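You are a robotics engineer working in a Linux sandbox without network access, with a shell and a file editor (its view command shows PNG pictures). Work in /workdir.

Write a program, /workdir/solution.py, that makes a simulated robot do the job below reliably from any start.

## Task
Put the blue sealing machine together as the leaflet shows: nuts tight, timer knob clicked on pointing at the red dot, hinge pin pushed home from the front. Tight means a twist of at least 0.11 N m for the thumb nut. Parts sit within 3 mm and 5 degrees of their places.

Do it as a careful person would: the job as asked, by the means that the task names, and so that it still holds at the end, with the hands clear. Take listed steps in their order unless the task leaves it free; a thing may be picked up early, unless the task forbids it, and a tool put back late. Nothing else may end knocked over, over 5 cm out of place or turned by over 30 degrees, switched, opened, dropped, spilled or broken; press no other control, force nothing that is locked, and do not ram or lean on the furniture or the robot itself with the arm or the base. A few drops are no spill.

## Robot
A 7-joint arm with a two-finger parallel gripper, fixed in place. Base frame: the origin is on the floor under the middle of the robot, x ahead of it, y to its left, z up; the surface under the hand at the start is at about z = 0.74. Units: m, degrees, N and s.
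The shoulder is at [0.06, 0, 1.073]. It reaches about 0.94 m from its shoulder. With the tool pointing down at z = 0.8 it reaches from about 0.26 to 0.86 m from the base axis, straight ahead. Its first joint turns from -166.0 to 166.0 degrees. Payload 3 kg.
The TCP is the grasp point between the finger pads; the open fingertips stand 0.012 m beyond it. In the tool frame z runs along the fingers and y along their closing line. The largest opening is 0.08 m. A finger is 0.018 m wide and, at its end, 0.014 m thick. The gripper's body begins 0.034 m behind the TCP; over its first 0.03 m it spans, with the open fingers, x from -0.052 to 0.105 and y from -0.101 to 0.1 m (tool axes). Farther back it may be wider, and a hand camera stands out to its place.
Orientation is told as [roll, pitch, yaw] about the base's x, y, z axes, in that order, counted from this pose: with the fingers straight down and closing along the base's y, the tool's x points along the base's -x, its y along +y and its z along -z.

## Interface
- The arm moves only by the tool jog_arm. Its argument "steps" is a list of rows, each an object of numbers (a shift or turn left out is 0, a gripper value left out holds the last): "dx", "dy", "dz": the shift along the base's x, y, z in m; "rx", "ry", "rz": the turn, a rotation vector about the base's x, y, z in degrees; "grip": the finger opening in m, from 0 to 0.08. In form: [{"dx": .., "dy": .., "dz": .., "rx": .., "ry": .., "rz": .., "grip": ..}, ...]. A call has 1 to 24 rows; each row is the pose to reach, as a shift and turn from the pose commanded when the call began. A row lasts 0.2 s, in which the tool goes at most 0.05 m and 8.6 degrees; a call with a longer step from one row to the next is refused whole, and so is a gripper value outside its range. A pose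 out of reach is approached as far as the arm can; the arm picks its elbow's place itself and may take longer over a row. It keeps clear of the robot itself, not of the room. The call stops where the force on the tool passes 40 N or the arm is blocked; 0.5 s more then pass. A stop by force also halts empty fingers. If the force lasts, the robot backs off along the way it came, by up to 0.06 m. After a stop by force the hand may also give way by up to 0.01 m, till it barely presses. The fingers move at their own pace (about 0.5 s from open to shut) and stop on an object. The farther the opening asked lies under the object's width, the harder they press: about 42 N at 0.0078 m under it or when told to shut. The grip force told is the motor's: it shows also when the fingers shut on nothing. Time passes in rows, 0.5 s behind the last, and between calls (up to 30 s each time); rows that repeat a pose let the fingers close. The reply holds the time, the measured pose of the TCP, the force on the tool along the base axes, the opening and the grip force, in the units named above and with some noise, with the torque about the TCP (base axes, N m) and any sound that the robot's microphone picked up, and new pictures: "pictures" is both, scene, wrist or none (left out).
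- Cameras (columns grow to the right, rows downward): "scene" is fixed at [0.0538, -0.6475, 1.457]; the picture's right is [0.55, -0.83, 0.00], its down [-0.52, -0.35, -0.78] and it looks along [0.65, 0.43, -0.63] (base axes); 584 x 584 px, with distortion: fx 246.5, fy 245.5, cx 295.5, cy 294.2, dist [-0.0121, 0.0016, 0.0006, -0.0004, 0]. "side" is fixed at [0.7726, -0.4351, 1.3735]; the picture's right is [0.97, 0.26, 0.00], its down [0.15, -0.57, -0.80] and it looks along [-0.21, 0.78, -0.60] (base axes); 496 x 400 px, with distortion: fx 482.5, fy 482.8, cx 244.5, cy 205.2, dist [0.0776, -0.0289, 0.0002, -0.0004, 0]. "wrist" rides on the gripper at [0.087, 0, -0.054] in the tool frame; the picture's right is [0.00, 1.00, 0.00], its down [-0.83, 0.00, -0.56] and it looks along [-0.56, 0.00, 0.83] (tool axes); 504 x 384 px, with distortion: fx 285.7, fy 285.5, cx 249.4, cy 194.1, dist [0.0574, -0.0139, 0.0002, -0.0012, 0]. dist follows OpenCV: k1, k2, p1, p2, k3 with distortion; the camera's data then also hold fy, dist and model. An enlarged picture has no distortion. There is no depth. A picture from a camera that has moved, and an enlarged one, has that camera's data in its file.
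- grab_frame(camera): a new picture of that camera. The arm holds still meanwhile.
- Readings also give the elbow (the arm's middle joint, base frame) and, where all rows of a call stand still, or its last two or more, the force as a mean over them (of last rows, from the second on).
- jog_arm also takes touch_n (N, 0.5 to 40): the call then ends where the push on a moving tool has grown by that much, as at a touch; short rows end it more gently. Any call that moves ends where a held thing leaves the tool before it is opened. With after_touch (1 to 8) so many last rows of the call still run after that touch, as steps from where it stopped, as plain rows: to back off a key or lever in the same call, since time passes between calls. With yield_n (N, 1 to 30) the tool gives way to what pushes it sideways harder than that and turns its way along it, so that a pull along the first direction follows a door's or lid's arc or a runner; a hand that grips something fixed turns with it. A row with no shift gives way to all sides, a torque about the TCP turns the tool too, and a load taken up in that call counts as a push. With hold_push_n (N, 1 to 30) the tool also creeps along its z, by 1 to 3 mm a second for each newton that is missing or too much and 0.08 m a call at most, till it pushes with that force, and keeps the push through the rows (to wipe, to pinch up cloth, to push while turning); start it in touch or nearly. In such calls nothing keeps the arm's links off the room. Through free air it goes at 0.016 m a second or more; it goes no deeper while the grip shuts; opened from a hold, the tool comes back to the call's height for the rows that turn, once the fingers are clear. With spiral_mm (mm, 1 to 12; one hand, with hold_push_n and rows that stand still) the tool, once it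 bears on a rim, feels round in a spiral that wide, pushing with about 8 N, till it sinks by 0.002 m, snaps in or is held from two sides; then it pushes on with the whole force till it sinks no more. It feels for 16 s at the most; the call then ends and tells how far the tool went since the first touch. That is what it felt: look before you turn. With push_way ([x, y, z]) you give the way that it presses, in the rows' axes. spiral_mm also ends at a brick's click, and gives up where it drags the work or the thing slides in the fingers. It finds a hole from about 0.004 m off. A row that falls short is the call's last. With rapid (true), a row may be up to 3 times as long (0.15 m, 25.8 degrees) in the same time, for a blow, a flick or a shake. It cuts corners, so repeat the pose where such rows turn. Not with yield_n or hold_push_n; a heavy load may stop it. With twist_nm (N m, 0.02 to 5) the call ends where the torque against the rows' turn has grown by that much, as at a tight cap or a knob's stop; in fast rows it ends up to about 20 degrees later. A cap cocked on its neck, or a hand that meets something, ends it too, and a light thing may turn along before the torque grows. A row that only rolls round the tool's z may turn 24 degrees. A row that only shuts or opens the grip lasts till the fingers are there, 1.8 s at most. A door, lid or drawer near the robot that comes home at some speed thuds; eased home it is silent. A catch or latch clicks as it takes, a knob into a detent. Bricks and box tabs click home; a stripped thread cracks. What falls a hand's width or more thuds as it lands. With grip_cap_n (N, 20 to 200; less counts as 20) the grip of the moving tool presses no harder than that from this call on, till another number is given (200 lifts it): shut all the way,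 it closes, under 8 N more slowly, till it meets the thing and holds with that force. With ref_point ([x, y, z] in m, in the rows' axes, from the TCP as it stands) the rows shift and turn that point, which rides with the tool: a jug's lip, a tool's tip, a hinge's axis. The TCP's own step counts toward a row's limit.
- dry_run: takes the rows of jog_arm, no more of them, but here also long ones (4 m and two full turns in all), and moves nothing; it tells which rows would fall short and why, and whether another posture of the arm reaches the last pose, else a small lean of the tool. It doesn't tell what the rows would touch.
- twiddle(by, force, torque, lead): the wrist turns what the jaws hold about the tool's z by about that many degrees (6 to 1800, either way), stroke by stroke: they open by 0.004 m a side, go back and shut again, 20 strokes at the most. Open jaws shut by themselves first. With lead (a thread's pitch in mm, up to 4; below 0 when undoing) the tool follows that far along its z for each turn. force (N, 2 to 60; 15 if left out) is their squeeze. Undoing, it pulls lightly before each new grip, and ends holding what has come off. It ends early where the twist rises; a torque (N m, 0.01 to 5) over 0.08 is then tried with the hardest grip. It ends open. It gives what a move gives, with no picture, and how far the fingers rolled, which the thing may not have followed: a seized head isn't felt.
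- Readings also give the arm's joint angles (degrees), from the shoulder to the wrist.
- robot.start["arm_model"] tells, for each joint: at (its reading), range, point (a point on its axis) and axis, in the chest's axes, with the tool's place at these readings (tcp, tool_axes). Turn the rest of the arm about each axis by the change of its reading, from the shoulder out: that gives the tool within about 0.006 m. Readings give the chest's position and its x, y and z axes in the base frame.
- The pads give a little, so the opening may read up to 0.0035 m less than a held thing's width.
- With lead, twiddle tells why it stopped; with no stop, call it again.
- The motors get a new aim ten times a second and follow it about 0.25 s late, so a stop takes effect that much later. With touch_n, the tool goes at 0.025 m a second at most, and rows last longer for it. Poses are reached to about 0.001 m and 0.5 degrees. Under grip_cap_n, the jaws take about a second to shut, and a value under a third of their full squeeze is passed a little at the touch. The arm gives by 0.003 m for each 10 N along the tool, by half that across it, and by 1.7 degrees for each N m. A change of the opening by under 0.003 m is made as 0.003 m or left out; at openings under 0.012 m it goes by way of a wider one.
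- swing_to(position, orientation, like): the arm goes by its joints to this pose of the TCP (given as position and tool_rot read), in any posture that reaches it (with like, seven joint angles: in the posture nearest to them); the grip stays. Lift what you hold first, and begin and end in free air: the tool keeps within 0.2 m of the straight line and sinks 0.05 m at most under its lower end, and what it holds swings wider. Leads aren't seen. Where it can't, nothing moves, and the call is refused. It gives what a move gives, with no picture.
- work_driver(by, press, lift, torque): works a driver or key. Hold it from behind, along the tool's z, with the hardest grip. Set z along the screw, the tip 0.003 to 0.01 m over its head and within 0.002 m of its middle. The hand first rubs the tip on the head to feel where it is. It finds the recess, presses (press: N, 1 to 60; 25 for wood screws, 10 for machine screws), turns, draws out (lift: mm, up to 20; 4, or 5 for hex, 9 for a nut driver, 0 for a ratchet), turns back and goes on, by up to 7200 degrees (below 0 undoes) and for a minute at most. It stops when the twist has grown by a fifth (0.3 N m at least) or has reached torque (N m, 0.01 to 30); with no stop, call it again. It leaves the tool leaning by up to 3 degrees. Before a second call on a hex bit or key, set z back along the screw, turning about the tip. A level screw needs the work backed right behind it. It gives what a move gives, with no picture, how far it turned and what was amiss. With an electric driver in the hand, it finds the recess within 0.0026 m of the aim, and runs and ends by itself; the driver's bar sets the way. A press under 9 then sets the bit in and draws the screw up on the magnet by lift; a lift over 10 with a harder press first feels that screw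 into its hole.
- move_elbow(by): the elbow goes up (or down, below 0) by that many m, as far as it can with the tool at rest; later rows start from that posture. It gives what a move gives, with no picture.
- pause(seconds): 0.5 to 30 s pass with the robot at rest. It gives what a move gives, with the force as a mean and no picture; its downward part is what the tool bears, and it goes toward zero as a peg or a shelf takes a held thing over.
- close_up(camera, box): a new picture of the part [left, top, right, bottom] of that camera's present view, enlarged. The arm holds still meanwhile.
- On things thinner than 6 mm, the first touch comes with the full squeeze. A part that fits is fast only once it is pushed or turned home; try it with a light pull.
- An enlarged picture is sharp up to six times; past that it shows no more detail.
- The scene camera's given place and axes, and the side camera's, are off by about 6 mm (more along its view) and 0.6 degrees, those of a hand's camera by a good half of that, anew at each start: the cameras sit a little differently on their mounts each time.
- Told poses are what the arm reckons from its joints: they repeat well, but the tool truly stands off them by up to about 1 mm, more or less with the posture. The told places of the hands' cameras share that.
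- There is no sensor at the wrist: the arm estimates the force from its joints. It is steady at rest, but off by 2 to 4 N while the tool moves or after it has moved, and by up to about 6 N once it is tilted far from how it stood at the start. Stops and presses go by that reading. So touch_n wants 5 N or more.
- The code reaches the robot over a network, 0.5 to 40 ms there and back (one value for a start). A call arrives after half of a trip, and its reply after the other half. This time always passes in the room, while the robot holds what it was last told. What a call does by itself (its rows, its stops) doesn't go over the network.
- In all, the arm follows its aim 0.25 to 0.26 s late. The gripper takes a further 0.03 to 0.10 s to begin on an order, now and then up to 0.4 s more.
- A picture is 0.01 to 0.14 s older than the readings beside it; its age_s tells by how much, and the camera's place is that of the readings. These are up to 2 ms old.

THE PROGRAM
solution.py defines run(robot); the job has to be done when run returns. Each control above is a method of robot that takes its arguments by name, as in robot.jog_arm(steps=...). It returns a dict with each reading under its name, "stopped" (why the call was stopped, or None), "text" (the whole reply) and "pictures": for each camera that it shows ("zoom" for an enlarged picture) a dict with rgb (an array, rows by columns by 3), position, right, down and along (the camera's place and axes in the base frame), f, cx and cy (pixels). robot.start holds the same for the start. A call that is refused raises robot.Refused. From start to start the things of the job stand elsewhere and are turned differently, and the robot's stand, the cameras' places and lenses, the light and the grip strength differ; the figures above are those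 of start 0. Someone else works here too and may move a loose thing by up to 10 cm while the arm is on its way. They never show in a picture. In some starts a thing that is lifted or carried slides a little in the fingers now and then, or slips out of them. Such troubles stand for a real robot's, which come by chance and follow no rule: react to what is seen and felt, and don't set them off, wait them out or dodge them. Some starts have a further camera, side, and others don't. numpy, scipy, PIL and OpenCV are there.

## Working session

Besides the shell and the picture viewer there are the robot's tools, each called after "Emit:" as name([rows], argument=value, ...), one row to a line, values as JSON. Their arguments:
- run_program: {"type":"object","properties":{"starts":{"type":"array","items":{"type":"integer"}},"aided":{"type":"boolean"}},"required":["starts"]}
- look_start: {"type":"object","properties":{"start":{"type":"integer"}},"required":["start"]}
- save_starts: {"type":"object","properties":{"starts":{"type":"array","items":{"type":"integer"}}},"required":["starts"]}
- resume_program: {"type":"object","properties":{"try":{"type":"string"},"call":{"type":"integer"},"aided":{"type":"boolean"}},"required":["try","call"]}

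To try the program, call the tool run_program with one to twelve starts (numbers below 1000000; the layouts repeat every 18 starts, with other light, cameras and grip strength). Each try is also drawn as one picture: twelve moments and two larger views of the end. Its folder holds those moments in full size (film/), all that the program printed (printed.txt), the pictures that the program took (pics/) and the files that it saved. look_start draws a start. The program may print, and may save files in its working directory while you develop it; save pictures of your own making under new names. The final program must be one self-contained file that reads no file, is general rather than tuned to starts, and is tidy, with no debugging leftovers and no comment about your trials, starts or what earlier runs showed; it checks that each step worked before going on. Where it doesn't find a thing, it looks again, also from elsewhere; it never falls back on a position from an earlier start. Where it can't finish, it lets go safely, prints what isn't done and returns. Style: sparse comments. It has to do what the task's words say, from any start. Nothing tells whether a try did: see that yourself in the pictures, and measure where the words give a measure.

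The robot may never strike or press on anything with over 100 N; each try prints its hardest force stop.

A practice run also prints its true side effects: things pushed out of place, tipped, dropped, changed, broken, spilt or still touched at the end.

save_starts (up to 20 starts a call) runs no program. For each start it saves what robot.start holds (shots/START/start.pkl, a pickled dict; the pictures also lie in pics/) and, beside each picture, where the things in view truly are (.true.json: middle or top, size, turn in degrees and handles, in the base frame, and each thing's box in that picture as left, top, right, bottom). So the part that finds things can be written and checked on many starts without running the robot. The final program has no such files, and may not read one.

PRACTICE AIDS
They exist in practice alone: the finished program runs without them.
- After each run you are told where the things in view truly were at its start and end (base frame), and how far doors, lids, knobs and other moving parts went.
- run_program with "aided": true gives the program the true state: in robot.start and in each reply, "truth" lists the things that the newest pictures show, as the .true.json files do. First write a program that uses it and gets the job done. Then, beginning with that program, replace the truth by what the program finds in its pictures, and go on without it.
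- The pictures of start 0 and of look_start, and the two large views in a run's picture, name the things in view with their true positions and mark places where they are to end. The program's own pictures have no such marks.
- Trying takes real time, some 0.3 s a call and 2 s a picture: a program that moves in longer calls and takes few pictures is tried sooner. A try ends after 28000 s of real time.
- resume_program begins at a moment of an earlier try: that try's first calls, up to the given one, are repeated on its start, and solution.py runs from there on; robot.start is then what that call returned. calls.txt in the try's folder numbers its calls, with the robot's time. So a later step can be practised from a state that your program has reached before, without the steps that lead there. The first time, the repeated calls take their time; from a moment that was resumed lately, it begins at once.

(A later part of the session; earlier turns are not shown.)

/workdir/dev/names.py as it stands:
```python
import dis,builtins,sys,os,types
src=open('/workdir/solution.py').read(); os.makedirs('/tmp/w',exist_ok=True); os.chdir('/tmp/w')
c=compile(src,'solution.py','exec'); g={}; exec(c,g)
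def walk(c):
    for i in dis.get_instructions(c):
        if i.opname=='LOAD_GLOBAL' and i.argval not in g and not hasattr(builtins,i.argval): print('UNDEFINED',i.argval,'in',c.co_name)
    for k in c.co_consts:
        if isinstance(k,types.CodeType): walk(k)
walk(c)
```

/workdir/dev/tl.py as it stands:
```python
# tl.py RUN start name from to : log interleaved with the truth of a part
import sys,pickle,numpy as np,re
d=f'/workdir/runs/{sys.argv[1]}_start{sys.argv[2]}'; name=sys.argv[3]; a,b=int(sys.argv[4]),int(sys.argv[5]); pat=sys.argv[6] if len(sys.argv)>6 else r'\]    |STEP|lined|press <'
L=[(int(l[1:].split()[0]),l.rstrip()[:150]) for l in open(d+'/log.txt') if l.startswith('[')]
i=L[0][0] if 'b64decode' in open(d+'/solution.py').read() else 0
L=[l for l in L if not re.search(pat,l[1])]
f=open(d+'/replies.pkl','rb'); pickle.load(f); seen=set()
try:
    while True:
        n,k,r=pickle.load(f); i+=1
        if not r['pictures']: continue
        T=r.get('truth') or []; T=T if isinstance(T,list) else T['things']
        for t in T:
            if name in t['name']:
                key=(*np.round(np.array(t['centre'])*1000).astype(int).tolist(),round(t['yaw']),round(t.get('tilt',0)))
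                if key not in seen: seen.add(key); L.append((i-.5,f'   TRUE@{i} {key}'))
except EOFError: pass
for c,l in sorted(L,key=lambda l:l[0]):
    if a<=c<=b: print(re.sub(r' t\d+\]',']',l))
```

```bash
cd /workdir; python dev/tl.py 042 88 cover 120 500 '\]    |STEP|lined|candid|confirm' | cut -c1-150 | head -28
```

```text
[125] take wire cover hold <69.0 -0.0 11.6|r0.0 p0.0 y180.0> 0 err <0.4 -0.4 -0.2|r0.0 p0.2 y0.2> 37.70 39.20 slack 179.00
[128] staged
   TRUE@132 (671, 389, 744, 86, 180)
[134] study wire cover <671.9 390.4 741.0|r0.2 p-0.1 y86.5> [0.18, 0.73, 0.15, 0.73, 0.34, 0.73]
[145] take thumb nut hold <-0.0 0.0 14.6|r-0.0 p0.0 y-0.0> 0 err <0.5 -0.2 -0.0|r-0.0 p-0.2 y0.1> 16.80 38.70 slack 171.21
[145] set down <575.2 250.5 755.7|r-0.0 p-0.2 y71.0> <575.0 250.0 741.2|r0.0 p0.0 y70.9>
[151] TROUBLE the wire cover can't be taken as it lies
[158] study wire cover <671.8 390.6 741.0|r0.3 p-0.1 y86.5> [0.2, 0.72, 0.17, 0.72, 0.72, 0.72]
[160] TROUBLE the wire cover can't be taken as it lies
[167] study wire cover <671.8 390.5 741.3|r0.1 p0.0 y86.5> [0.21, 0.77, 0.16, 0.76, 0.78, 0.76]
[169] TROUBLE the wire cover can't be taken as it lies
[176] study wire cover <671.8 390.4 741.4|r0.1 p-0.1 y86.5> [0.23, 0.76, 0.24, 0.76, 0.77, 0.76]
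[178] TROUBLE the wire cover can't be taken as it lies
[185] study wire cover <672.0 390.5 741.1|r0.0 p0.0 y86.5> [0.18, 0.73, 0.08, 0.73, 0.32, 0.73]
[187] TROUBLE the wire cover can't be taken as it lies
[194] study wire cover <671.8 390.4 741.0|r0.2 p-0.1 y86.5> [0.14, 0.75, 0.08, 0.75, 0.31, 0.75]
[196] TROUBLE the wire cover can't be taken as it lies
[203] study wire cover <671.9 390.4 741.2|r0.0 p0.0 y86.5> [0.2, 0.74, 0.15, 0.73, 0.74, 0.75]
[205] TROUBLE the wire cover can't be taken as it lies
[212] study wire cover <671.8 390.4 741.4|r0.0 p0.0 y86.5> [0.16, 0.73, 0.08, 0.73, 0.74, 0.73]
[214] TROUBLE the wire cover can't be taken as it lies
[221] study wire cover <671.7 390.3 741.7|r0.4 p-0.0 y86.5> [0.25, 0.72, 0.22, 0.73, 0.73, 0.71]
[223] TROUBLE the wire cover can't be taken as it lies
[230] study wire cover <671.9 390.4 741.3|r0.2 p-0.1 y86.5> [0.13, 0.72, 0.19, 0.72, 0.73, 0.74]
[232] TROUBLE the wire cover can't be taken as it lies
[232] Traceback (most recent call last):
[232] end 755.28 341.45
```

```bash
cd /workdir; wc -l src/*.py; cat dev/mk.sh; cat dev/wrap.py; grep -n "note(\|shot\|checkpoint\|log" src/*.py | wc -l
```

```text
  216 src/a_geom.py
  204 src/b_parts.py
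  146 src/c_view.py
  202 src/d_find.py
  178 src/e_arm.py
  217 src/f_bench.py
  498 src/g_handle.py
  343 src/h_job.py
 2004 total
#!/bin/bash
cd /workdir; cat src/*.py $1 dev/wrap.py > solution.py; python dev/names.py

# ======== dev wrapper
import time, pickle, traceback, os
np.set_printoptions(precision=2, suppress=True, linewidth=200)
_LOG = open('log.txt', 'w'); _N = [0, 0.0]; _FITS = []; _T0 = time.time(); _TRUTH = {}; _SKIP = [0]
def _fmt(a):
    if isinstance(a, np.ndarray) and a.shape == (4, 4):
        return '<%.1f %.1f %.1f|r%.1f p%.1f y%.1f>' % (*a[:3, 3], *Rotation.from_matrix(a[:3, :3]).as_euler('xyz', degrees=True))
    return '%.2f' % a if isinstance(a, (float, np.floating)) else str(a)
def note(*a):
    print(f'[{_N[0]} t{_N[1]:.0f}]', *map(_fmt, a), file=_LOG, flush=True)
class _Robot:
    def __init__(s, r): s._r = r; s.start = r.start; s.Refused = r.Refused; s._f = open('replies.txt', 'w'); s._p = open('replies.pkl', 'wb'); pickle.dump(r.start, s._p)
    def __getattr__(s, n):
        def call(**k):
            _N[0] += 1; r = getattr(s._r, n)(**k); _N[1] = r.get('t', _N[1])
            pickle.dump((n, k, {**r, 'pictures': {c: {a: b for a, b in p.items() if a != 'rgb'} for c, p in r.get('pictures', {}).items()}}), s._p); s._p.flush()
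            if n not in ('close_up', 'grab_frame'):
                print(_N[0], n, {a: b for a, b in k.items() if a != 'steps'}, len(k.get('steps', [])), ' | '.join(l for l in r['text'].split('\n') if not l.startswith(('chest', 'elbow'))), file=s._f, flush=True)
            return r
        return call
def shot(name, views, items):
    ims = []
    for v in views:
        im = (255 * (v.rgb[:, :, ::-1] / 255.) ** 0.7).astype(np.uint8).copy()
        for it in items:
            for p in v.edges_of(*it)[1]: im[int(round(p[1])), int(round(p[0]))] = (0, 255, 0); im[int(round(p[1])), int(round(p[0])) + 1] = (0, 255, 0)
        cv2.putText(im, f'{_N[0]} {name}', (4, 14), 0, .5, (255, 255, 255)); ims.append(cv2.resize(im, (504, 384)))
    cv2.imwrite(f'v{_N[0]:04d}_{name.split()[0]}.jpg', np.hstack(ims), [1, 88])
_locate = locate
def locate(views, kind, T, sigma, others=(), pivot=None):
    import sys
    R, share = _locate(views, kind, T, sigma, others, pivot)
    who = sys._getframe(1).f_code.co_name
    if who not in ('detect', '<listcomp>', 'calibrate'):
        note('  ', who, kind.name.split()[-1], R, 'moved', inv(T) @ R, share)
        shot(f'{kind.name.split()[-1]} {share:.2f}', views, [(kind.shape, R, others)])
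    return R, share
class _P(pickle.Pickler):
    def persistent_id(s, o):
        if isinstance(o, Kind): return 'K' + o.name
        if isinstance(o, _Robot): return 'R'
        if isinstance(o, type) and globals().get(o.__name__) is o and o.__name__ in ('Job', 'Arm', 'Thing', 'Camera'): return 'C' + o.__name__
def checkpoint(job):
    import gzip
    steps = job.steps; job.steps = len(steps) + _SKIP[0]
    with gzip.open(f'ck{_N[0]:04d}.gz', 'wb') as f: _P(f).dump(job)
    job.steps = steps
def restore(data, robot):
    import gzip, io
    class U(pickle.Unpickler):
        def persistent_load(s, i):
            return robot if i == 'R' else globals()[i[1:]] if i[0] == 'C' else next(k for k in globals().values() if isinstance(k, Kind) and k.name == i[1:])
    old = U(io.BytesIO(gzip.decompress(data))).load()
    init = Arm.__init__; Arm.__init__ = lambda s, r: None; job = Job(robot); Arm.__init__ = init
    steps = job.steps[-old.steps:]; job.__dict__.update(old.__dict__); job.steps = steps
    return job
_run = run
def run(robot):
    try: _run(_Robot(robot))
    except Exception: note(traceback.format_exc()); print(traceback.format_exc()[-600:])
    note('end', time.time() - _T0, time.process_time())
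32
```

```bash
cd /workdir; cat src/h_job.py
```

```text
# ---------------------------------------------------------------- the assembly

NUT_SEAT, NUT_TRAVEL, LEAD = 4.1, 4.6, 0.8
ATTEMPTS = 10


class Job(Handler):
    def __init__(self, robot):
        super().__init__(robot)

        def either_way(y, z):
            return [pose(0, y, z, yaw, 0, roll) for yaw in (0, 180) for roll in (0, -4, 4, -8, 8)]

        self.steps = [(BAR, self.lay, either_way(0, 0)), (WIRE, self.lay, either_way(0, 5)), (COVER, self.lay, either_way(0, 0))]
        self.steps += [(PLATE, self.lay, either_way(y, 1.1)) for y in (25.5, -25.5)]
        self.steps += [(NUT, self.screw_on, [pose(x, y, NUT_SEAT, yaw) for yaw in range(0, 360, 15)]) for x, y in STUDS]
        self.steps += [(COVER, self.check_cover, [])]
        self.steps += [(KNOB, self.click_on, [pose(111, -29, 0.5)]), (LEVER, self.lay, [pose(-145, 0, 28)]),
                       (PIN, self.push_in, [pose(-145, -20.6, 28, 90)])]
        self.begun = None  # a part that is on the machine but not yet fast

    def assemble(self):
        if self.base is None:
            self.survey()
        while self.steps:
            self.persist(*self.steps[0])
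            self.steps.pop(0)
            self.begun, self.caution, self.misses = None, 0.0, []

    def persist(self, kind, fit, seats):
        searches = 0
        for attempt in range(ATTEMPTS):
            try:
                note('STEP',len(self.steps),kind.name); checkpoint(self)
                if attempt:
                    self.regroup(seats, regrip=attempt % 2 == 0)
                return fit(kind, seats)
            except Trouble as trouble:
                note('TROUBLE',trouble)
                self.caution = self.caution + 6 if isinstance(trouble, Bump) else self.caution / 2
                searches += isinstance(trouble, Missing)
                if attempt == ATTEMPTS - 1 or searches == 2:
                    raise

    def regroup(self, seats, regrip):
        if self.held and not self.still_held():
            self.lose(self.held, self.arm.hand[:3, 3])
        if not self.held:
            self.arm.grip(self.arm.opening + 8)
            return
        self.travel(self.aloft(self.arm.goal))
        with suppress(Trouble):
            self.refit_held(self.held_views())
        if regrip:
            self.set_down(seats)

    def withdraw(self):
        self.regroup((), regrip=True)
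        self.travel(self.drawn_in(raised(self.aloft(self.arm.goal), 60), 60), grip=80)

    def hand_for(self, seat):
        return self.base.pose @ seat @ inv(self.in_hand)

    def held_at(self, seat):
        return inv(self.base.pose @ seat) @ self.arm.hand @ self.in_hand

    def line_up(self, seat, mark):
        """Brings the held part to a pose on the base, watching both. mark is a point of the base to enlarge."""
        arm = self.arm
        aside = 55 * np.sign(apply(inv(self.base.pose), arm.shoulder)[1]) if self.held.kind is LEVER else 0
        self.travel(self.hand_for(pose(0, aside, 45) @ seat))
        above = self.held_views(apply(self.base.pose, mark))
        self.refit_held(above)
        if not self.refit_base(above, 3):
            self.recover_base()
            self.travel(self.hand_for(raised(seat, 45)))
            above = []
        for lift in (4, 0, 0):
            target = self.hand_for(raised(seat, lift))
            if not self.within_reach(target, 2) or self.tightness(target, self.held) == np.inf:
                raise Trouble(f"the {self.held.kind.name} has slid too far in the fingers")
            arm.move(target, speed=70, dwell=1)
            views = self.held_views(apply(self.base.pose, mark))
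            slid = self.refit_held(views)
            self.refit_base(views + above)
            if slid < 2:
                break
        arm.settle(self.hand_for(seat))
        note('lined',self.held_at(seat),'slack',arm.slack(arm.hand))

    def misplacement(self, thing, seat, views):
        """Measures a part that has been let go. Returns how far it is from its seat, in mm and degrees."""
        kind = thing.kind
        thing.pose = self.base.pose @ seat
        self.refit_base(views)
        lean, place = 60 / (kind.size + 30), self.base.pose @ seat
        sigma = [1.5, 1.0, 1.5, 0.01 if kind is PIN else 1.0, lean, 2 * lean if kind.fold else 0.01]
        thing.pose, share = locate(views, kind, place, sigma, self.bodies(thing))
        note('INSPECT',kind.name,inv(place)@thing.pose,share)
        if share < 0.3:
            return np.inf, np.inf
        return np.linalg.norm(thing.middle - apply(place, kind.middle)), gap(thing.pose, place)[1]

    def inspect(self, thing, seat, within=2.2):
        """Books a part as fitted if it is seen to sit in its place."""
        middle = apply(self.base.pose @ seat, thing.kind.middle)
        for twist in (None, 0, 70):
            if twist is not None:
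                self.travel(self.viewpoint(middle, 60 + thing.kind.size / 4, self.arm.bearing(middle) + twist), grip=80)
            off, turned = self.misplacement(thing, seat, self.views_of(middle, size=40 + thing.kind.size))
            if off < within and turned < 3.5:
                thing.pose, thing.fitted = self.base.pose @ seat, True
                return True
        return False

    def lies_in_place(self, thing, seats):
        seat = min((seat for seat in seats if not tilt_of(seat)), key=lambda seat: gap(thing.pose, self.base.pose @ seat)[1])
        return max(gap(thing.pose, self.base.pose @ seat)) < 4 and self.inspect(thing, seat)

    def lay(self, kind, seats):
        if not self.held and self.lies_in_place(self.choose(kind), seats):
            return
        arm, seat = self.arm, self.fetch(kind, seats)
        end = np.sign(apply(seat @ inv(self.in_hand), [-90, 0, 0])[0])
        mark = {PLATE: (55 * end, seat[1, 3], 15), COVER: (80 * end, 0, 12)}.get(kind, (95 * end, 0, 14))
        self.line_up(raised(seat, {COVER: 10, LEVER: 34}.get(kind, 17 - seat[2, 3])), mark)
        cloud, top = hand_skin(round(arm.opening + 8)), GRIPS[kind].drop
        drops = np.arange(0.2 + tilt_of(seat) / 4, top, 0.3)
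        drop = next((z for z in drops if self.room(self.hand_for(raised(seat, z)), cloud) > 0.2), top)
        arm.move(self.hand_for(raised(seat, drop)), speed=10, touch=6, free=False)
        self.refit_held(self.held_views(apply(self.base.pose, mark)))
        at = self.held_at(seat)
        note('lay',drop,at,arm.force,arm.reply['stopped'])
        if (apply(at, kind.middle) - kind.middle)[2] > drop + 2 or tilt_of(at) > 3:
            raise Trouble(f"the {kind.name} doesn't go down")
        thing = self.release(70)
        if not self.inspect(thing, pose(*seat[:3, 3], yaw_of(seat))):
            self.lose(thing, thing.middle)
            raise Trouble(f"the {kind.name} doesn't sit in its place")

    # ------------------------------------------------------------ thumb nuts

    def slip_on(self, seat, below):
        """Lowers the held part over its stud or shaft, to less than `below` mm above its seat."""
        arm = self.arm
        arm.move(self.hand_for(raised(seat, 1.5)), speed=7, touch=6, free=False)
        for feel in (False, True):
            if feel:
                arm.feel_down()
            self.refit_held(self.views_of(apply(arm.hand, [0, 0, -8])))
            note('slip on',self.held_at(seat),arm.force)
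            if self.held_at(seat)[2, 3] < below:
                return
        raise Trouble(f"the {self.held.kind.name} doesn't go on")

    def start_nut(self, seats):
        seat = self.fetch(NUT, seats)
        self.line_up(raised(seat, 18 - NUT_SEAT), (*seat[:2, 3], 14))
        self.slip_on(seat, NUT_TRAVEL + 2.5)
        self.begun = self.release(rise=0)
        self.begun.fitted = True

    def nut_height(self, nut, seat):
        views = self.views_of(nut.middle)
        self.refit_base(views)
        T, _ = locate(views, NUT, nut.pose, [0.15, 0.15, 2, 0.2, 0.2, 0.01], self.bodies(nut))
        height = (inv(self.base.pose @ seat) @ T)[2, 3]
        nut.pose = self.base.pose @ raised(seat, height)
        return height

    def stroke(self, nut):
        """Hand poses 10 degrees apart that turn a nut clockwise, leaning only where room or reach is short."""
        longest, centre = [], apply(nut.pose, [0, 0, 14.5])
        for lean in (0, -7, 7, -13, 13, -18, 18, -23, 23):
            run = []
            for twist in range(180, -91, -10):
                T = pose(z=abs(lean) / 6) @ pose(*centre, self.arm.bearing(centre) + twist, lean) @ pose(z=TIP - 6)
                run = run + [T] if self.within_reach(T, 6) and self.tightness(T, nut) < 4 else []
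                longest = max(longest, run, key=len)
            if len(longest) > 8:
                break
        if len(longest) < 5:
            raise Trouble("there is no room to turn the thumb nut")
        return longest[max(0, len(longest) - 18):][:17]

    def screw_on(self, kind, seats):
        if self.begun:
            self.travel(raised(self.stroke(self.begun)[0], 25), grip=26)
            self.refit_base(self.views_of(), 3)
        else:
            self.start_nut(seats)
        arm, nut, seat, forced = self.arm, self.begun, seats[0], 0
        for count in range(14):
            height, stroke = self.nut_height(nut, seat), self.stroke(nut)
            note('nut height',height,len(stroke),stroke[0])
            if height < -2.2:
                self.lose(nut, nut.middle)
                self.begun = None
                raise Trouble(f"the {kind.name} has not taken the thread")
            if count == 0 and min(gap(arm.hand, T)[1] for T in stroke) > 7:
                self.travel(raised(stroke[0], 22), grip=26)
                arm.move(stroke[0], speed=40)
            forced += self.tighten(stroke) if height < 0.9 else 0
            if forced > 1:
                break
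            for _ in range(round(np.clip(36 * (height - 0.1) / LEAD, 16, 64) / (len(stroke) - 1))):
                arm.move(*self.way_back(stroke), spin=True)
                arm.sweep(stroke[::-2][::-1], 13, 26)
        else:
            raise Trouble(f"the {kind.name} doesn't come tight")
        arm.move(raised(arm.goal, 30), speed=90, dwell=1)
        if not self.inspect(nut, seat):
            raise Trouble(f"the {kind.name} doesn't sit in its place")

    def way_back(self, stroke):
        nearest = np.argmin([gap(self.arm.hand, T)[1] for T in stroke])
        return stroke[:max(nearest, 1):2][::-1]

    def tighten(self, stroke):
        """Turns with the hardest grip. A tight nut stays behind, and its corners force the fingers apart."""
        arm, forced = self.arm, 0
        arm.move(*self.way_back(stroke), spin=True)
        arm.grip(0)
        narrowest = arm.opening
        log=[]
        for T in stroke[1:]:
            arm.move(T, free=False)
            log.append((round(arm.opening,1),arm.reply['torque'][2]))
            narrowest = min(narrowest, arm.opening)
            forced += arm.opening > narrowest + 0.55
            if forced == 2:
                break
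        note('tighten',log,arm.reply['finger_force'],'crack' in arm.heard)
        arm.grip(26)
        return forced

    def check_cover(self, kind, seats):
        """Nothing but the plates keeps the cover from creeping lengthwise; if it has, it is slid back."""
        arm, cover = self.arm, self.all_of(kind)[0]
        holds = [pose(0, 0, 5.5 + abs(pitch) / 6, yaw, pitch) @ pose(z=TIP) for yaw in (0, 180) for pitch in (0, -6, 6)]
        hold = min(holds, key=lambda hold: self.awkwardness(cover.pose @ hold) + tilt_of(hold))
        self.travel(self.freed(raised(cover.pose @ hold, 70)), grip=gape(cover))
        views = self.views_of(apply(cover.pose @ hold, [-80, 0, -TIP]), size=70)
        self.refit_base(views)
        T, share = locate(views, kind, cover.pose, [8, 1, 0.5, 0.3, 0.3, 0.5], self.bodies(cover))
        crept = (inv(cover.pose) @ T)[0, 3]
        note('crept',crept,share)
        if share > 0.4 and abs(crept) > 2:
            start = cover.pose @ pose(crept) @ hold
            arm.move(raised(start, 20), speed=100)
            arm.move(start, speed=20, touch=7, free=False)
            arm.grip(0)
            self.slide(cover.pose @ hold)
            note('slid',inv(cover.pose@hold)@arm.hand,arm.force,arm.opening)
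            arm.grip(gape(cover))
            raise Trouble(f"the {kind.name} has crept from its place")

    # ------------------------------------------------------------ push fits

    def press_home(self, way, limit):
        """Pushes on by small steps until something snaps in, or the force reaches a limit."""
        arm, before = self.arm, self.arm.force
        for _ in range(24):
            note('press',arm.hand,arm.force)
            if arm.snapped() or (before - arm.force) @ way > limit:
                break
            arm.move(pose(*0.8 * way) @ arm.goal, free=False)
        return arm.snapped()

    def click_on(self, kind, seats):
        arm = self.arm
        if not self.begun:
            seat = self.fetch(kind, seats)
            self.line_up(raised(seat, 12), (111, -29, 10))
            arm.heard = ""
            self.slip_on(seat, 4)
            arm.move(self.hand_for(raised(seat, 0.5)), speed=7, free=False)
            if not self.press_home(-self.base.pose[:3, 2], 30):
                raise Trouble(f"the {kind.name} doesn't click on")
            self.begun = self.release(40)
            self.begun.fitted = True
        if not self.inspect(self.begun, seats[0]):
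            self.set_pointer(self.begun, seats[0])
            raise Trouble(f"the {kind.name} doesn't point at the red dot")

    def set_pointer(self, knob, seat):
        arm, place = self.arm, self.base.pose @ seat
        error = np.clip(yaw_of(inv(place) @ knob.pose), -15, 15)
        start = place @ pose(yaw=error) @ inv(self.in_hand)
        self.travel(raised(start, 22), grip=28)
        arm.move(start, speed=20, touch=7, free=False)
        arm.grip(14)
        arm.move(self.hand_for(seat), free=False, dwell=1)
        note('set pointer',error,arm.reply['torque'])
        arm.grip(28)
        arm.move(raised(arm.goal, 40), speed=90, dwell=1)

    def start_pin(self, seats):
        arm, seat = self.arm, self.fetch(PIN, seats)
        self.line_up(seat @ pose(-PIN_TRAVEL - 4), seat[:3, 3])
        for rise in (0, 2, -2, 4, -4):
            arm.move(self.hand_for(seat @ pose(-PIN_TRAVEL, 0, rise)), speed=20, dwell=1)
            self.slide(self.hand_for(seat @ pose(-17, 0, rise)))
            note('pin in',rise,self.held_at(seat),arm.force)
            if self.held_at(seat)[0, 3] > -24 and self.still_held():
                self.begun = self.release(rise=0)
                self.begun.fitted = True
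                return
            arm.move(self.hand_for(seat @ pose(-PIN_TRAVEL - 4, 0, rise)), speed=20, free=False)
            views = self.held_views()
            self.refit_held(views)
            self.refit_base(views)
        raise Trouble("the hinge pin doesn't find its hole")

    def push_in(self, kind, seats):
        """The pin is let go part of the way in, so that the holes line it up, and pushed on by its end."""
        arm, seat = self.arm, seats[0]
        if self.begun:
            self.travel(self.hand_for(seat @ pose(-PIN_TRAVEL)))
        else:
            self.start_pin(seats)
            arm.move(self.hand_for(seat @ pose(-PIN_TRAVEL)), speed=40)
        arm.grip(2)
        self.slide(self.hand_for(seat))
        note('pushed',inv(self.base.pose@seat)@arm.hand,arm.force,arm.snapped())
        arm.move(pose(*-4 * (self.base.pose @ seat)[:3, 0]) @ arm.goal, speed=20)
        arm.move(raised(arm.goal, 25), raised(self.hand_for(seat), 55), speed=90, grip=60, dwell=1)
        if not self.inspect(self.begun, seat, 1.3):
            raise Trouble(f"the {kind.name} isn't home")


def run(robot):
    job = Job(robot)
    try:
        job.assemble()
    except (Trouble, robot.Refused) as trouble:
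        print(f"Gave up: {trouble}. Not fitted: {', '.join(kind.name for kind, _, seats in job.steps if seats)}.")
    try:
        job.withdraw()
    except Trouble as trouble:
        print(f"Could not withdraw: {trouble}.")
```

```bash
cd /workdir; cat src/g_handle.py
```

```text
# ---------------------------------------------------------------- keeping sight of things

def toppled(thing):
    return abs(roll_of(thing.pose)) > 9 if thing.kind.fold else tilt_of(thing.pose) > 30


class Watcher(Bench):
    """Keeps the record of things true to what the camera shows."""

    def __init__(self, robot):
        super().__init__(robot)
        self.last_seen = {}

    def loose(self, kind):
        return [thing for thing in self.things if thing.kind in kind.forms and not thing.fitted]

    def lose(self, thing, near):
        self.things.remove(thing)
        self.held, self.last_seen[thing.kind.name] = None, near

    def views_of(self, *points, size=50):
        view = self.arm.look()
        return [view] + [self.arm.zoom(view, point, size) for point in points if view.inside(view.project(point), -15)]

    def refit_base(self, views, doubt=1.5):
        base = self.base
        pivot = pose(*self.arm.hand[:2, 3], base.pose[2, 3], yaw_of(base.pose))
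        T, share = locate(views, BASE, base.pose, [doubt, doubt, 1, 0.15, 0.15, doubt / 3], self.bodies(base), pivot)
        if share > 0.45:
            self.move_base(T)
        return share > 0.45

    def move_base(self, T):
        change = T @ inv(self.base.pose)
        for thing in self.things:
            if thing.fitted or thing is self.base:
                thing.pose = change @ thing.pose

    def recover_base(self):
        for height, twist in ((150, 0), (230, 40), (230, -40), (180, 100)):
            self.travel(self.viewpoint(self.base.middle, height, self.arm.bearing(self.base.middle) + twist))
            view = self.arm.look()
            if self.refit_base([view], 5):
                return
            found = detect(view, BASE, [pose(z=self.table + BED)], self.base.middle, 160)
            if found and found[0].merit > 0.3:
                return self.move_base(found[0].pose)
        raise Trouble("the base is nowhere to be seen")

    def close_view(self, thing, view):
        return self.arm.zoom(view, thing.middle, 70 + thing.kind.size) if thing.kind.size < 80 else view

    def look_at(self, thing, yaw):
        self.travel(self.viewpoint(thing.middle, 110 + max(0.0, thing.kind.size - 170) * 0.6, yaw), grip=80)
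        view = self.arm.look()
        self.note_bare_table(view)
        return self.close_view(thing, view)

    def confirm(self, thing, yaw):
        """Checks from above that a thing still lies as noted. Returns the view that shows it."""
        kind = thing.kind
        if apply(inv(self.viewpoint(thing.middle, 110, yaw)), thing.middle)[0] < -25:
            yaw = self.arm.bearing(thing.middle)
        view = self.look_at(thing, yaw)
        lies = [pose(z=thing.pose[2, 3]) @ rotation_of(thing.pose)] if tilt_of(thing.pose) < 3 else []
        found = detect(view, kind, lies, thing.middle, 22, self.bodies(thing), 2)
        self.merit_of([view], thing, [2, 2, 0.7, 0.3, 0.3, 1])
        best = max([thing] + found, key=lambda guess: guess.merit)
        note('confirm',kind.name,thing.pose,thing.merit,*[x for f in found[:1] for x in (f.pose,f.merit)])
        thing.pose = best.pose
        if best.merit < (0.35 if thing.studied else 0.45):
            self.lose(thing, thing.middle)
            return None
        for other in self.things:
            if other is not thing and other.kind.fold == 180 and not other.fitted and gap(other.pose, thing.pose)[0] < 60:
                T, share = locate([view], other.kind, other.pose, [1.5, 1.5, 0.7, 0.3, 0.3, 0.5], self.bodies(other))
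                other.pose = T if share > 0.45 else other.pose
        return view

    def merit_of(self, views, thing, sigma):
        others = self.bodies(thing)
        thing.pose, share = locate(views, thing.kind, thing.pose, sigma, others)
        thing.merit = share * np.sqrt(np.mean([colour_merit(view, thing.kind, thing.pose, others) for view in views]))
        return thing.merit

    def study(self, thing):
        """Looks at a stray thing from two sides to learn how it lies. Returns it, if it is truly there."""
        kind, bearing, views, guesses = thing.kind, self.arm.bearing(thing.middle), [], []
        level = apply(thing.pose, kind.shape.points)[:, 2].min()
        level = self.table if level < self.table + 7 or kind in (LEVER, HOLDER) else level
        for twist in (-35, 55):
            views.append(self.look_at(thing, bearing + twist))
            guesses += [guess for form in kind.forms for lie in form.lies
                        for guess in detect(views[-1], form, [raised(lie, level)], thing.middle, 28, self.bodies(), 3)[:1]]
            thing = max(guesses, key=lambda guess: guess.merit, default=None)
            if thing is None or thing.merit < 0.15:
                return None
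        rolled = [Thing(thing.kind, kind.rolled(thing.pose, roll)) for roll in kind.rolls]
        for guess in guesses + rolled:
            self.merit_of(views, guess, [2, 2, 3, 8, 2, 0.7] if kind.size > 80 else [2, 2, 3, 1.5, 1.5, 4])
        thing = max(guesses + rolled, key=lambda guess: guess.merit - 0.08 * (guess in rolled))
        note('study',kind.name,thing.pose,[round(float(g.merit),2) for g in guesses+rolled])
        thing.pose, thing.studied = squared(kind, thing.pose), True
        if not toppled(thing):
            thing.pose = kind.rolled(thing.pose, -roll_of(thing.pose))
        return thing if thing.merit > 0.45 else None

    def outlooks(self, near):
        """Views of ever more of the table, beginning round a point."""
        arm, base = self.arm, self.base
        places = [(near, 170, 0), (near, 270, 0), (near, 200, 100), (near, 200, 175), (near, 200, -80)]
        places = [] if near is None else places
        places += [(apply(base.pose, [x, 0, -BED]) + 70 * unit(base.middle - arm.shoulder), 210, twist)
                   for x, twist in ((90, 175), (90, 90), (-110, 175), (-110, -80))]
        for point, height, twist in places:
            self.travel(self.viewpoint([*point[:2], self.table], height, arm.bearing(point) + twist), grip=80)
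            yield arm.look()
        for (pitch, radius), turn in product(((10, 620), (20, 420)), (-45, -20, 5, 30, 50)):
            yield self.lookout(arm.bearing(base.middle) + turn, pitch, radius)

    def search(self, kind, near):
        """Finds a thing of this kind that isn't where it was, or hasn't been seen yet."""
        levels = (0,) if kind is HOLDER else (0, BED + 2) if kind.size < 80 else (0, RAILS, BED + 2)
        lies = [raised(lie, self.table + level) for level in levels for lie in kind.lies]
        refuted = []
        for view in self.outlooks(near):
            eye = view.pose
            ahead = eye[:3, 3] + eye[:3, 2] * (self.table - eye[2, 3]) / eye[2, 2]
            found = [thing for form in kind.forms for lie in lies
                     for thing in detect(view, form, [lie], ahead, eye[2, 3] - self.table, self.bodies(), 4)
                     if thing.merit > (0.38 if kind.size < 80 else 0.25) and self.plausible(thing, refuted)]
            for candidate in distinct(found)[:2]:
                note('candidate',kind.name,candidate.pose,candidate.merit)
                thing = self.study(candidate)
                if thing and self.plausible(thing):
                    return self.things.append(thing)
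                refuted.append(candidate)

    def plausible(self, thing, refuted=()):
        x, y, z = apply(inv(self.base.pose), thing.middle)
        on_base = -172 < x < 132 and abs(y) < 44
        known = self.all_of(thing.kind) + list(refuted)
        return (on_base == (z > -5) and np.hypot(x, y) < 650
                and all(np.linalg.norm(thing.middle - other.middle) > 12 for other in known))

    def choose(self, kind):
        if kind.name in self.last_seen or not self.loose(kind):
            self.search(kind, self.last_seen.pop(kind.name, None))
        if not self.loose(kind):
            raise Missing(f"no {kind.name} is to be seen")
        return min(self.loose(kind), key=lambda thing: (not thing.studied, self.radius(thing.pose)))


# ---------------------------------------------------------------- taking and setting down

LEANS = ([(0, 0)] + [(sign * pitch, 0) for pitch in (6, 12, 17, 22, 27) for sign in (-1, 1)]
         + list(product((-27, -22, -15, 0, 15, 22, 27), (-14, -7, 7, 14))))
TIPPINGS = [pose(pitch=pitch) for pitch in range(-24, 44)] + [pose(roll=roll) for roll in range(-46, 47)]


def tipping_for(in_hand):
    """The lean of the hand, close above the table, that brings what it holds nearest to upright."""
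    return max(TIPPINGS, key=lambda T: T[2, :3] @ in_hand[:3, 2])


def gape(thing, aside=0):
    return round(GRIPS[thing.kind].width + (16 if toppled(thing) and thing.kind.fold else 7) + 2 * abs(aside))


def cheapest(options):
    return min(options, key=lambda option: option[0], default=(np.inf, None))


class Handler(Watcher):
    """Takes parts in a hold that suits their seat, and watches them in the fingers."""

    def __init__(self, robot):
        super().__init__(robot)
        self.misses = []  # hand poses at which a grasp has failed

    def holds(self, thing):
        """Hand poses in the part's frame, with their costs."""
        kind, grip = thing.kind, GRIPS[thing.kind]
        for (cost, x, yaw), (pitch, roll) in product(grip.holds, LEANS):
            if kind.size > 80:
                corner = 9.6 * abs(np.sin(np.radians(pitch))) * (1.0 if kind is COVER else 0.4)
                depth = grip.depth + corner - grip.width / 2 * abs(np.tan(np.radians(roll)))
                yield cost + abs(pitch) / 2 + (MAKESHIFT + abs(roll) if roll else 0), pose(x, 0, depth, yaw, pitch, roll) @ pose(z=TIP)
                continue
            if not roll or kind is HOLDER:
                hold = pose(roll=1.3 * roll) @ pose(x, 0, grip.depth + 6, yaw, pitch) @ pose(z=TIP - 6)
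                yield cost + abs(pitch) / 2 + abs(roll) / 4, hold
            if not kind.fold:
                yield MAKESHIFT + abs(pitch) / 2 + abs(roll), pose(x, 0, 16.5, yaw + 5, pitch, 0.75 * roll) @ pose(z=TIP - 6)

    def righting_holds(self, thing):
        """Holds on a toppled part: the nearer to upright the hand can then tip it, the better."""
        if thing.kind.fold:
            spine = pose(*thing.middle) @ rotation_of(thing.pose) @ pose(roll=-roll_of(thing.pose))
            hands = [(abs(x) / 4, spine @ pose(x, 0, 0, yaw, pitch, roll) @ pose(z=TIP - 12)) for x, yaw, pitch, roll
                     in product((0, -22, 22, -60, 60), (0, 180), (0, -15, 15), (0, -9, 9, -18, 18))]
        else:
            yaws = heading(thing.pose[:3, 2]) + np.arange(0, 360, 180 if tilt_of(thing.pose) < 150 else 20)
            hands = [(0, pose(*thing.middle, yaw, pitch) @ pose(z=TIP - 6)) for yaw in yaws for pitch in (-24, -12, 0, 15, 30, 43)]
        for cost, hand in hands:
            in_hand = inv(hand) @ thing.pose
            tipped = tipping_for(in_hand)
            yield MAKESHIFT + cost + tilt_of(tipped @ in_hand) + (tilt_of(hand) ** 2 + tilt_of(tipped) ** 2) / 300, inv(in_hand)

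    def unhindered(self, thing, hold):
        """The hold, raised until the fingertips clear what the part lies on."""
        width, T = GRIPS[thing.kind].width, thing.pose @ hold
        limit = 14 if thing is self.held or toppled(thing) and thing.kind.fold else 5
        tips = skin(-9.6, 9.6, width / 2, width / 2 + 18, -TIP, 2 - TIP, 4, 0)
        overlap = -self.room(T, np.vstack([tips, tips * [1, -1, 1, 1]]), [thing]) - 0.1
        return inv(thing.pose) @ raised(T, np.clip(overlap, 0, limit))

    def awkwardness(self, T):
        return abs(self.arm.twist(T) - 30) / 60 + max(0.0, 25 - self.arm.slack(T)) / 6 if self.within_reach(T) else np.inf

    def tightness(self, T, thing, aside=0):
        """A cost for the lack of room round the hand, infinite where it doesn't fit."""
        cloud = np.vstack([hand_skin(gape(thing, k)) for k in {0, aside / 2, aside}])
        body, but = cloud[:, 3] > 3, [] if thing.kind is HOLDER else [thing]
        room = self.room(T, cloud[body], but)
        if room < -3 or self.room(raised(T, 0.8), cloud[~body], but) < 0:
            return np.inf
        return max(0.0, 8 - room) / 3 + 6 * max(0.0, -room)

    def fits(self, T, thing):
        return self.within_reach(T) and self.tightness(T, thing) < np.inf

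    def effort(self, thing, place, hold, aside=0):
        """The cost of holding a part at a place, and for the pin also at the other end of its travel."""
        total = 0.0
        for back in (0, PIN_TRAVEL) if thing.kind in (PIN, HOLDER) else (0,):
            T = place @ pose(-back, aside) @ hold
            total += self.awkwardness(T)
            total += self.tightness(T, thing, aside) if total < np.inf else 0
        return total

    def best_seat(self, thing, hold, seats):
        hold = inv(squared(PIN, inv(hold))) if thing.kind is HOLDER else hold
        places = [(self.base.pose @ raised(seat, GRIPS[thing.kind].drop), seat) for seat in seats]
        bounds = [self.awkwardness(place @ hold) + tilt_of(seat) for place, seat in places]
        best = np.inf, None
        for k in np.argsort(bounds):
            if bounds[k] < best[0]:
                place, seat = places[k]
                best = cheapest([best, (self.effort(thing, place, hold) + tilt_of(seat), seat)])
        return best

    def misses_at(self, T):
        return sum(np.linalg.norm(T[:3, 3] - M[:3, 3]) < 32 and abs(T[:3, 1] @ M[:3, 1]) > 0.9 for M in self.misses)

    def plan(self, thing, seats=()):
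        """The best hold for taking a part to one of its seats or, without seats, for lifting it at all.

        Where room is short the hand stands aside, and the closing fingers sweep the part over.
        """
        holds = [(cost + 30 * self.misses_at(thing.pose @ hold), hold) for cost, hold
                 in (self.righting_holds if toppled(thing) else self.holds)(thing) if cost < MAKESHIFT or not seats]
        options = [(cost + abs(aside) / 3, hold, aside) for cost, hold in holds
                   for aside in ((0, -12, 12, -24, 24) if thing.kind.fold == 180 else (0,))]
        bounds = [cost + self.awkwardness(thing.pose @ pose(y=aside) @ hold) for cost, hold, aside in options]
        best = 45 if seats else np.inf, None
        for k in np.argsort(bounds):
            if bounds[k] < best[0]:
                cost, hold, aside = options[k]
                hold = self.unhindered(thing, hold)
                cost += self.effort(thing, thing.pose, hold, aside)
                cost += self.best_seat(thing, hold, seats)[0] if seats and cost < best[0] else 0
                best = cheapest([best, (cost, (hold, aside))])
        return best[1]

    def take(self, thing, view, hold, aside):
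        arm, kind, width = self.arm, thing.kind, GRIPS[thing.kind].width
        self.travel(raised(thing.pose @ pose(y=aside) @ hold, 38), grip=gape(thing, aside))
        views = self.views_of(apply(thing.pose @ hold, [0, 0, -8]), size=60) + [view]
        sigma = [1.5, 1.5, 1.2, 0.5, 0.5, 1.0 if kind.fold or toppled(thing) else 0.01]
        T, share = locate(views, kind, thing.pose, sigma, self.bodies(thing))
        if share < 0.35 or locate(views[:-1], kind, T, np.full(6, 0.3), self.bodies(thing))[1] < 0.25:
            self.lose(thing, thing.middle)
            raise Trouble(f"the {kind.name} doesn't show as it should")
        T = T if kind.fold else untwisted(T, thing.pose) if toppled(thing) else T
        thing.pose = T
        target = T @ pose(y=aside) @ self.unhindered(thing, hold)
        grounded = apply(target, self.cloud()[:, :3])[:, 2].min() < self.table + 1
        self.misses.append(target)
        arm.move(raised(target, 20), speed=100)
        if arm.move(raised(target, -4 * grounded), speed=12 if grounded else 20, touch=7, free=False) or grounded:
            if gap(arm.hand, target)[0] > 5:
                raise Trouble(f"the fingers met something beside the {kind.name}")
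            arm.move(raised(arm.goal, arm.hand[2, 3] - arm.goal[2, 3] + (0.25 if kind is WIRE else 0.6)), free=False)
        arm.grip(0)
        note('take',kind.name,'hold',hold,aside,'err',inv(target)@arm.hand,arm.opening,arm.reply['finger_force'],'slack',arm.slack(target))
        square = abs(arm.opening + 0.9 - width) < 2.4
        if not (square or toppled(thing) and arm.opening > 2):
            raise Trouble(f"the fingers didn't close on the {kind.name}")
        self.misses.pop()
        self.held, self.in_hand = thing, inv(arm.hand) @ thing.pose
        if square and kind in (LEVER, COVER) and abs(roll_of(self.in_hand)) < 35:
            self.in_hand = kind.rolled(self.in_hand, -roll_of(self.in_hand))
        self.in_hand[1, 3] -= apply(self.in_hand, kind.middle)[1]
        if kind is HOLDER:
            self.held, thing.kind = Thing(PIN, thing.pose), EMPTY_HOLDER
            self.things.append(self.held)
            self.in_hand = squared(PIN, self.in_hand)
            arm.move(pose(*-PIN_TRAVEL * thing.pose[:3, 0]) @ arm.goal, speed=30, free=False)
            note('drawn',arm.force)

    def still_held(self):
        return self.held is not None and self.arm.opening > 0.4 * GRIPS[self.held.kind].width

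    def held_views(self, *marks):
        points = apply(self.in_hand, [(-7, 0, 0), (22, 0, 0)]) if self.held.kind is PIN else [(-8, 0, -8)]
        return self.views_of(*marks, *apply(self.arm.hand, points))

    def refit_held(self, views):
        """Measures how the part sits in the fingers. Returns how far it has slid."""
        thing, hand = self.held, views[0].hand
        if not self.still_held():
            raise Trouble(f"the {thing.kind.name} has left the fingers")
        spin, fits = 0.5 if thing.kind.fold else 0.01, []
        for sigma in ([0.8, 0.4, 0.6, 1, 1, spin], [4, 0.6, 3, 3, 7, 2 * spin], [9, 1, 5, 5, 16, 4 * spin]):
            fits.append(locate(views, thing.kind, hand @ self.in_hand, sigma, self.bodies(thing), hand @ pose(z=-6)))
            if fits[-1][1] > 0.7:
                break
        T, share = fits[np.argmax([share - 0.1 * k for k, (_, share) in enumerate(fits)])]
        if share < 0.3:
            raise Trouble(f"the {thing.kind.name} can't be made out in the fingers")
        before, self.in_hand = self.in_hand, inv(hand) @ T
        return np.linalg.norm(apply(before - self.in_hand, thing.kind.shape.points), axis=1).max()

    def release(self, rise=45):
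        thing = self.held
        thing.pose, self.held = self.arm.hand @ self.in_hand, None
        self.arm.grip(self.arm.opening + 8)
        if rise:
            self.arm.move(raised(self.arm.goal, rise), speed=90, dwell=1)
        return thing

    def free_places(self, length, width, away_from=(0, 0)):
        """Level poses amid so much bare table, within easy reach, the nearest first."""
        cells = self.cells[::5, ::5].reshape(-1, 2)
        radius = np.linalg.norm(cells - self.arm.shoulder[:2], axis=1)
        apart = np.linalg.norm(cells - away_from[:2], axis=1) > 130 + length / 2
        cells = cells[(radius > 400) & (radius < 700) & apart & self.is_bare(cells)]
        patch = skin(-length / 2, length / 2, -width / 2, width / 2, 3, 3, 8, 0)[::2]
        for cell in sorted(cells, key=lambda c: np.linalg.norm(c - self.arm.hand[:2, 3])):
            for turn in (0, 180, 45, -135, -45, 135, 90, -90):
                T = pose(*cell, self.table, self.arm.bearing(cell) + turn)
                if self.is_bare(apply(T, patch[:, :3])).all() and self.room(T, patch) > 2:
                    yield T

    def putting_poses(self, seats, away_from):
        """Hand poses that set the held part on bare table as near upright as can be, each with
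        whether it could then be taken as is wanted."""
        thing, kind, hold = self.held, self.held.kind, inv(self.in_hand)
        tipped, cloud = tipping_for(self.in_hand), hand_skin(gape(thing))
        lean = tipped @ self.in_hand
        lowest = min(apply(lean, kind.shape.points)[:, 2].min(), (apply(tipped, cloud[:, :3])[:, 2] - cloud[:, 3]).min())
        leans = [kind.lies[0]] if kind is PIN or tilt_of(lean) < (16 if kind.fold else 8) else []
        leans.append(raised(lean, 0.4 - lowest))
        roomy = self.free_places(240, 220) if tilt_of(lean) > 30 and kind.size < 80 else ()
        places = chain(islice(roomy, 100), self.free_places(max(kind.size + 16, 76), 76, away_from))
        for lean, place in product(leans, islice(places, 600)):
            thing.pose = place @ pose(*-apply(lean, kind.middle)[:2]) @ lean
            target = thing.pose @ self.unhindered(thing, hold)
            if self.within_reach(target, 25) and self.tightness(target, thing) < np.inf:
                yield target, lean is leans[0] and (tilt_of(lean) > 8 or self.plan(thing, seats) is not None)

    def set_down(self, seats=(), away_from=(0, 0)):
        arm, thing, chosen = self.arm, self.held, None
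        for target, handy in islice(self.putting_poses(seats, away_from), 40):
            chosen = target if handy or chosen is None else chosen
            if handy:
                break
        if chosen is None:
            raise Trouble(f"there is no room to set the {thing.kind.name} down")
        note('set down',chosen,chosen@self.in_hand)
        self.travel(raised(chosen, 18))
        if arm.move(raised(chosen, 0.5), speed=15, touch=6, free=False):
            arm.move(raised(arm.goal, 0.5), free=False)
        self.release()
        if tilt_of(thing.pose) > 8:
            self.lose(thing, thing.middle)
        else:
            thing.pose, thing.studied = pose(*thing.pose[:2, 3], self.table, yaw_of(thing.pose)) @ thing.kind.lies[0], True

    def make_room(self, thing):
        """Shoves a part out of a tight spot, or moves away a loose part that hems it in."""
        way = self.shove_for(thing)
        if way:
            return self.shove(thing, *way)
        others = [other for other in self.things if other.kind in GRIPS and other.kind is not HOLDER
                  and not other.fitted and other is not thing]
        others.sort(key=lambda other: np.linalg.norm(other.middle - thing.middle) - other.kind.size / 3)
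        everything, gone = self.things, []
        for other in others[:5]:
            gone.append(other)
            self.things = [staying for staying in everything if staying not in gone]
            freed, self.things = self.plan(thing) or self.shove_for(thing, *gone), everything
            view = freed and self.confirm(other, self.arm.bearing(other.middle))
            way = view and self.plan(other)
            if way:
                self.take(other, view, *way)
                return self.set_down(away_from=thing.middle)
        self.lose(thing, thing.middle)
        raise Trouble(f"the {thing.kind.name} can't be taken as it lies")

    def shove_for(self, thing, *gone):
        """A hand pose with the fingertips behind a long part, and a shift that brings it where it can be taken."""
        place, points = thing.pose, apply(thing.pose, thing.kind.shape.points)
        cloud, yaw = np.c_[points, np.zeros(len(points))], heading(place[:3, 0])
        vacated = np.vstack([points] + [apply(other.pose, other.kind.shape.points) for other in gone])[:, :2]
        for length, turn in product((50, 90, 130, 180) if thing.kind.size > 80 else (), (90, -90, 0, 180)):
            way = pose(yaw=yaw + turn)[:3, 0]
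            behind = ((thing.middle - points) @ way).max() + (13 if turn % 180 else gape(thing) / 2 + 18)
            (x, y, _), shift = thing.middle - behind * way, length * way
            swept = np.vstack([points + shift / 2, points + shift])[:, :2]
            if (self.is_bare(swept) | (cdist(swept, vacated).min(1) < 22)).mean() < 0.93:
                continue
            if min(self.room(pose(*shift * s), cloud, [thing]) for s in (0.25, 0.5, 0.75, 1)) < -3:
                continue
            starts = [pose(x, y, self.table + 0.3 + abs(pitch) / 6, yaw + side, pitch) @ pose(z=TIP)
                      for pitch in (0, 12, -12, 20, -20) for side in (90, -90)]
            starts = [T for T in starts if not self.misses_at(T)
                      and all(self.fits(pose(*shift * s) @ T, thing) for s in (0, 0.3, 0.6, 1))]
            thing.pose = pose(*shift) @ place
            freed, thing.pose = starts and self.plan(thing), place
            if freed:
                return starts[0], shift

    def shove(self, thing, start, shift):
        arm = self.arm
        self.misses.append(start)
        self.lose(thing, thing.middle + shift)
        self.travel(raised(start, 20), grip=gape(thing))
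        arm.move(raised(start, -4), speed=12, touch=7, free=False)
        if gap(arm.hand, start)[0] < 3:
            skimming = raised(arm.goal, arm.hand[2, 3] - arm.goal[2, 3] + 0.5)
            arm.move(skimming, free=False)
            self.slide(pose(*shift) @ skimming)
        note('shove',start,shift,arm.hand,arm.force)

    def slide(self, target):
        """Goes gently toward a pose, until it is reached or a touch repeats at the same place."""
        for _ in range(5):
            before = self.arm.hand
            if not self.arm.move(target, speed=10, touch=6, free=False) or gap(before, self.arm.hand)[0] < 0.8:
                break
            note('touch',self.arm.hand,self.arm.force)

    def turn_over(self):
        """Swings the upturned cover, held by one end, past the vertical, and lays it down over its other end."""
        arm, thing = self.arm, self.held
        arc = [pose(-75, 0, 2 + 14 * s, pitch=80 * s - 80) @ pose(149, pitch=180 - 140 * s) for s in np.linspace(0, 1, 13)]
        for place in self.free_places(210, 80):
            way = [place @ T for T in [pose(-50, 0, 200), raised(arc[0], 50)] + arc]
            if abs(arm.twist(place)) < 100 and all(self.within_reach(T, 25) and self.tightness(T, thing) < 3 for T in way):
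                note('turn over',place)
                self.travel(way[0])
                arm.move(*way[1:3], speed=60, free=False)
                arm.grip(GRIPS[UPTURNED].width - 4)
                with suppress(Trouble):
                    arm.move(*way[3:], speed=50, free=False)
                arm.grip(60)
                return self.lose(thing, place[:3, 3])
        raise Trouble(f"there is no room to turn the {thing.kind.name} over")

    def fetch(self, kind, seats):
        """Ends with a part of this kind in the fingers, and returns the seat that suits the hold."""
        for _ in range(9):
            if self.held and self.held.kind is kind and tilt_of(self.in_hand) < 32:
                cost, seat = self.best_seat(self.held, inv(self.in_hand), seats)
                if cost < np.inf:
                    return seat
            if self.held:
                self.set_down(seats)
            thing = self.choose(HOLDER if kind is PIN and not self.all_of(EMPTY_HOLDER) else kind)
            direct = self.plan(thing, seats)
            view = self.confirm(thing, yaw_of(thing.pose @ direct[0]) if direct else self.arm.bearing(thing.middle))
            if view is None:
                continue
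            direct = self.plan(thing, seats)
            way = direct or self.plan(thing)
            if not way:
                self.make_room(thing)
                continue
            self.take(thing, view, *way)
            if thing.kind is UPTURNED:
                self.turn_over()
            elif not direct:
                self.set_down(seats)
        raise Trouble(f"no hold on the {kind.name} suits its seat")
```

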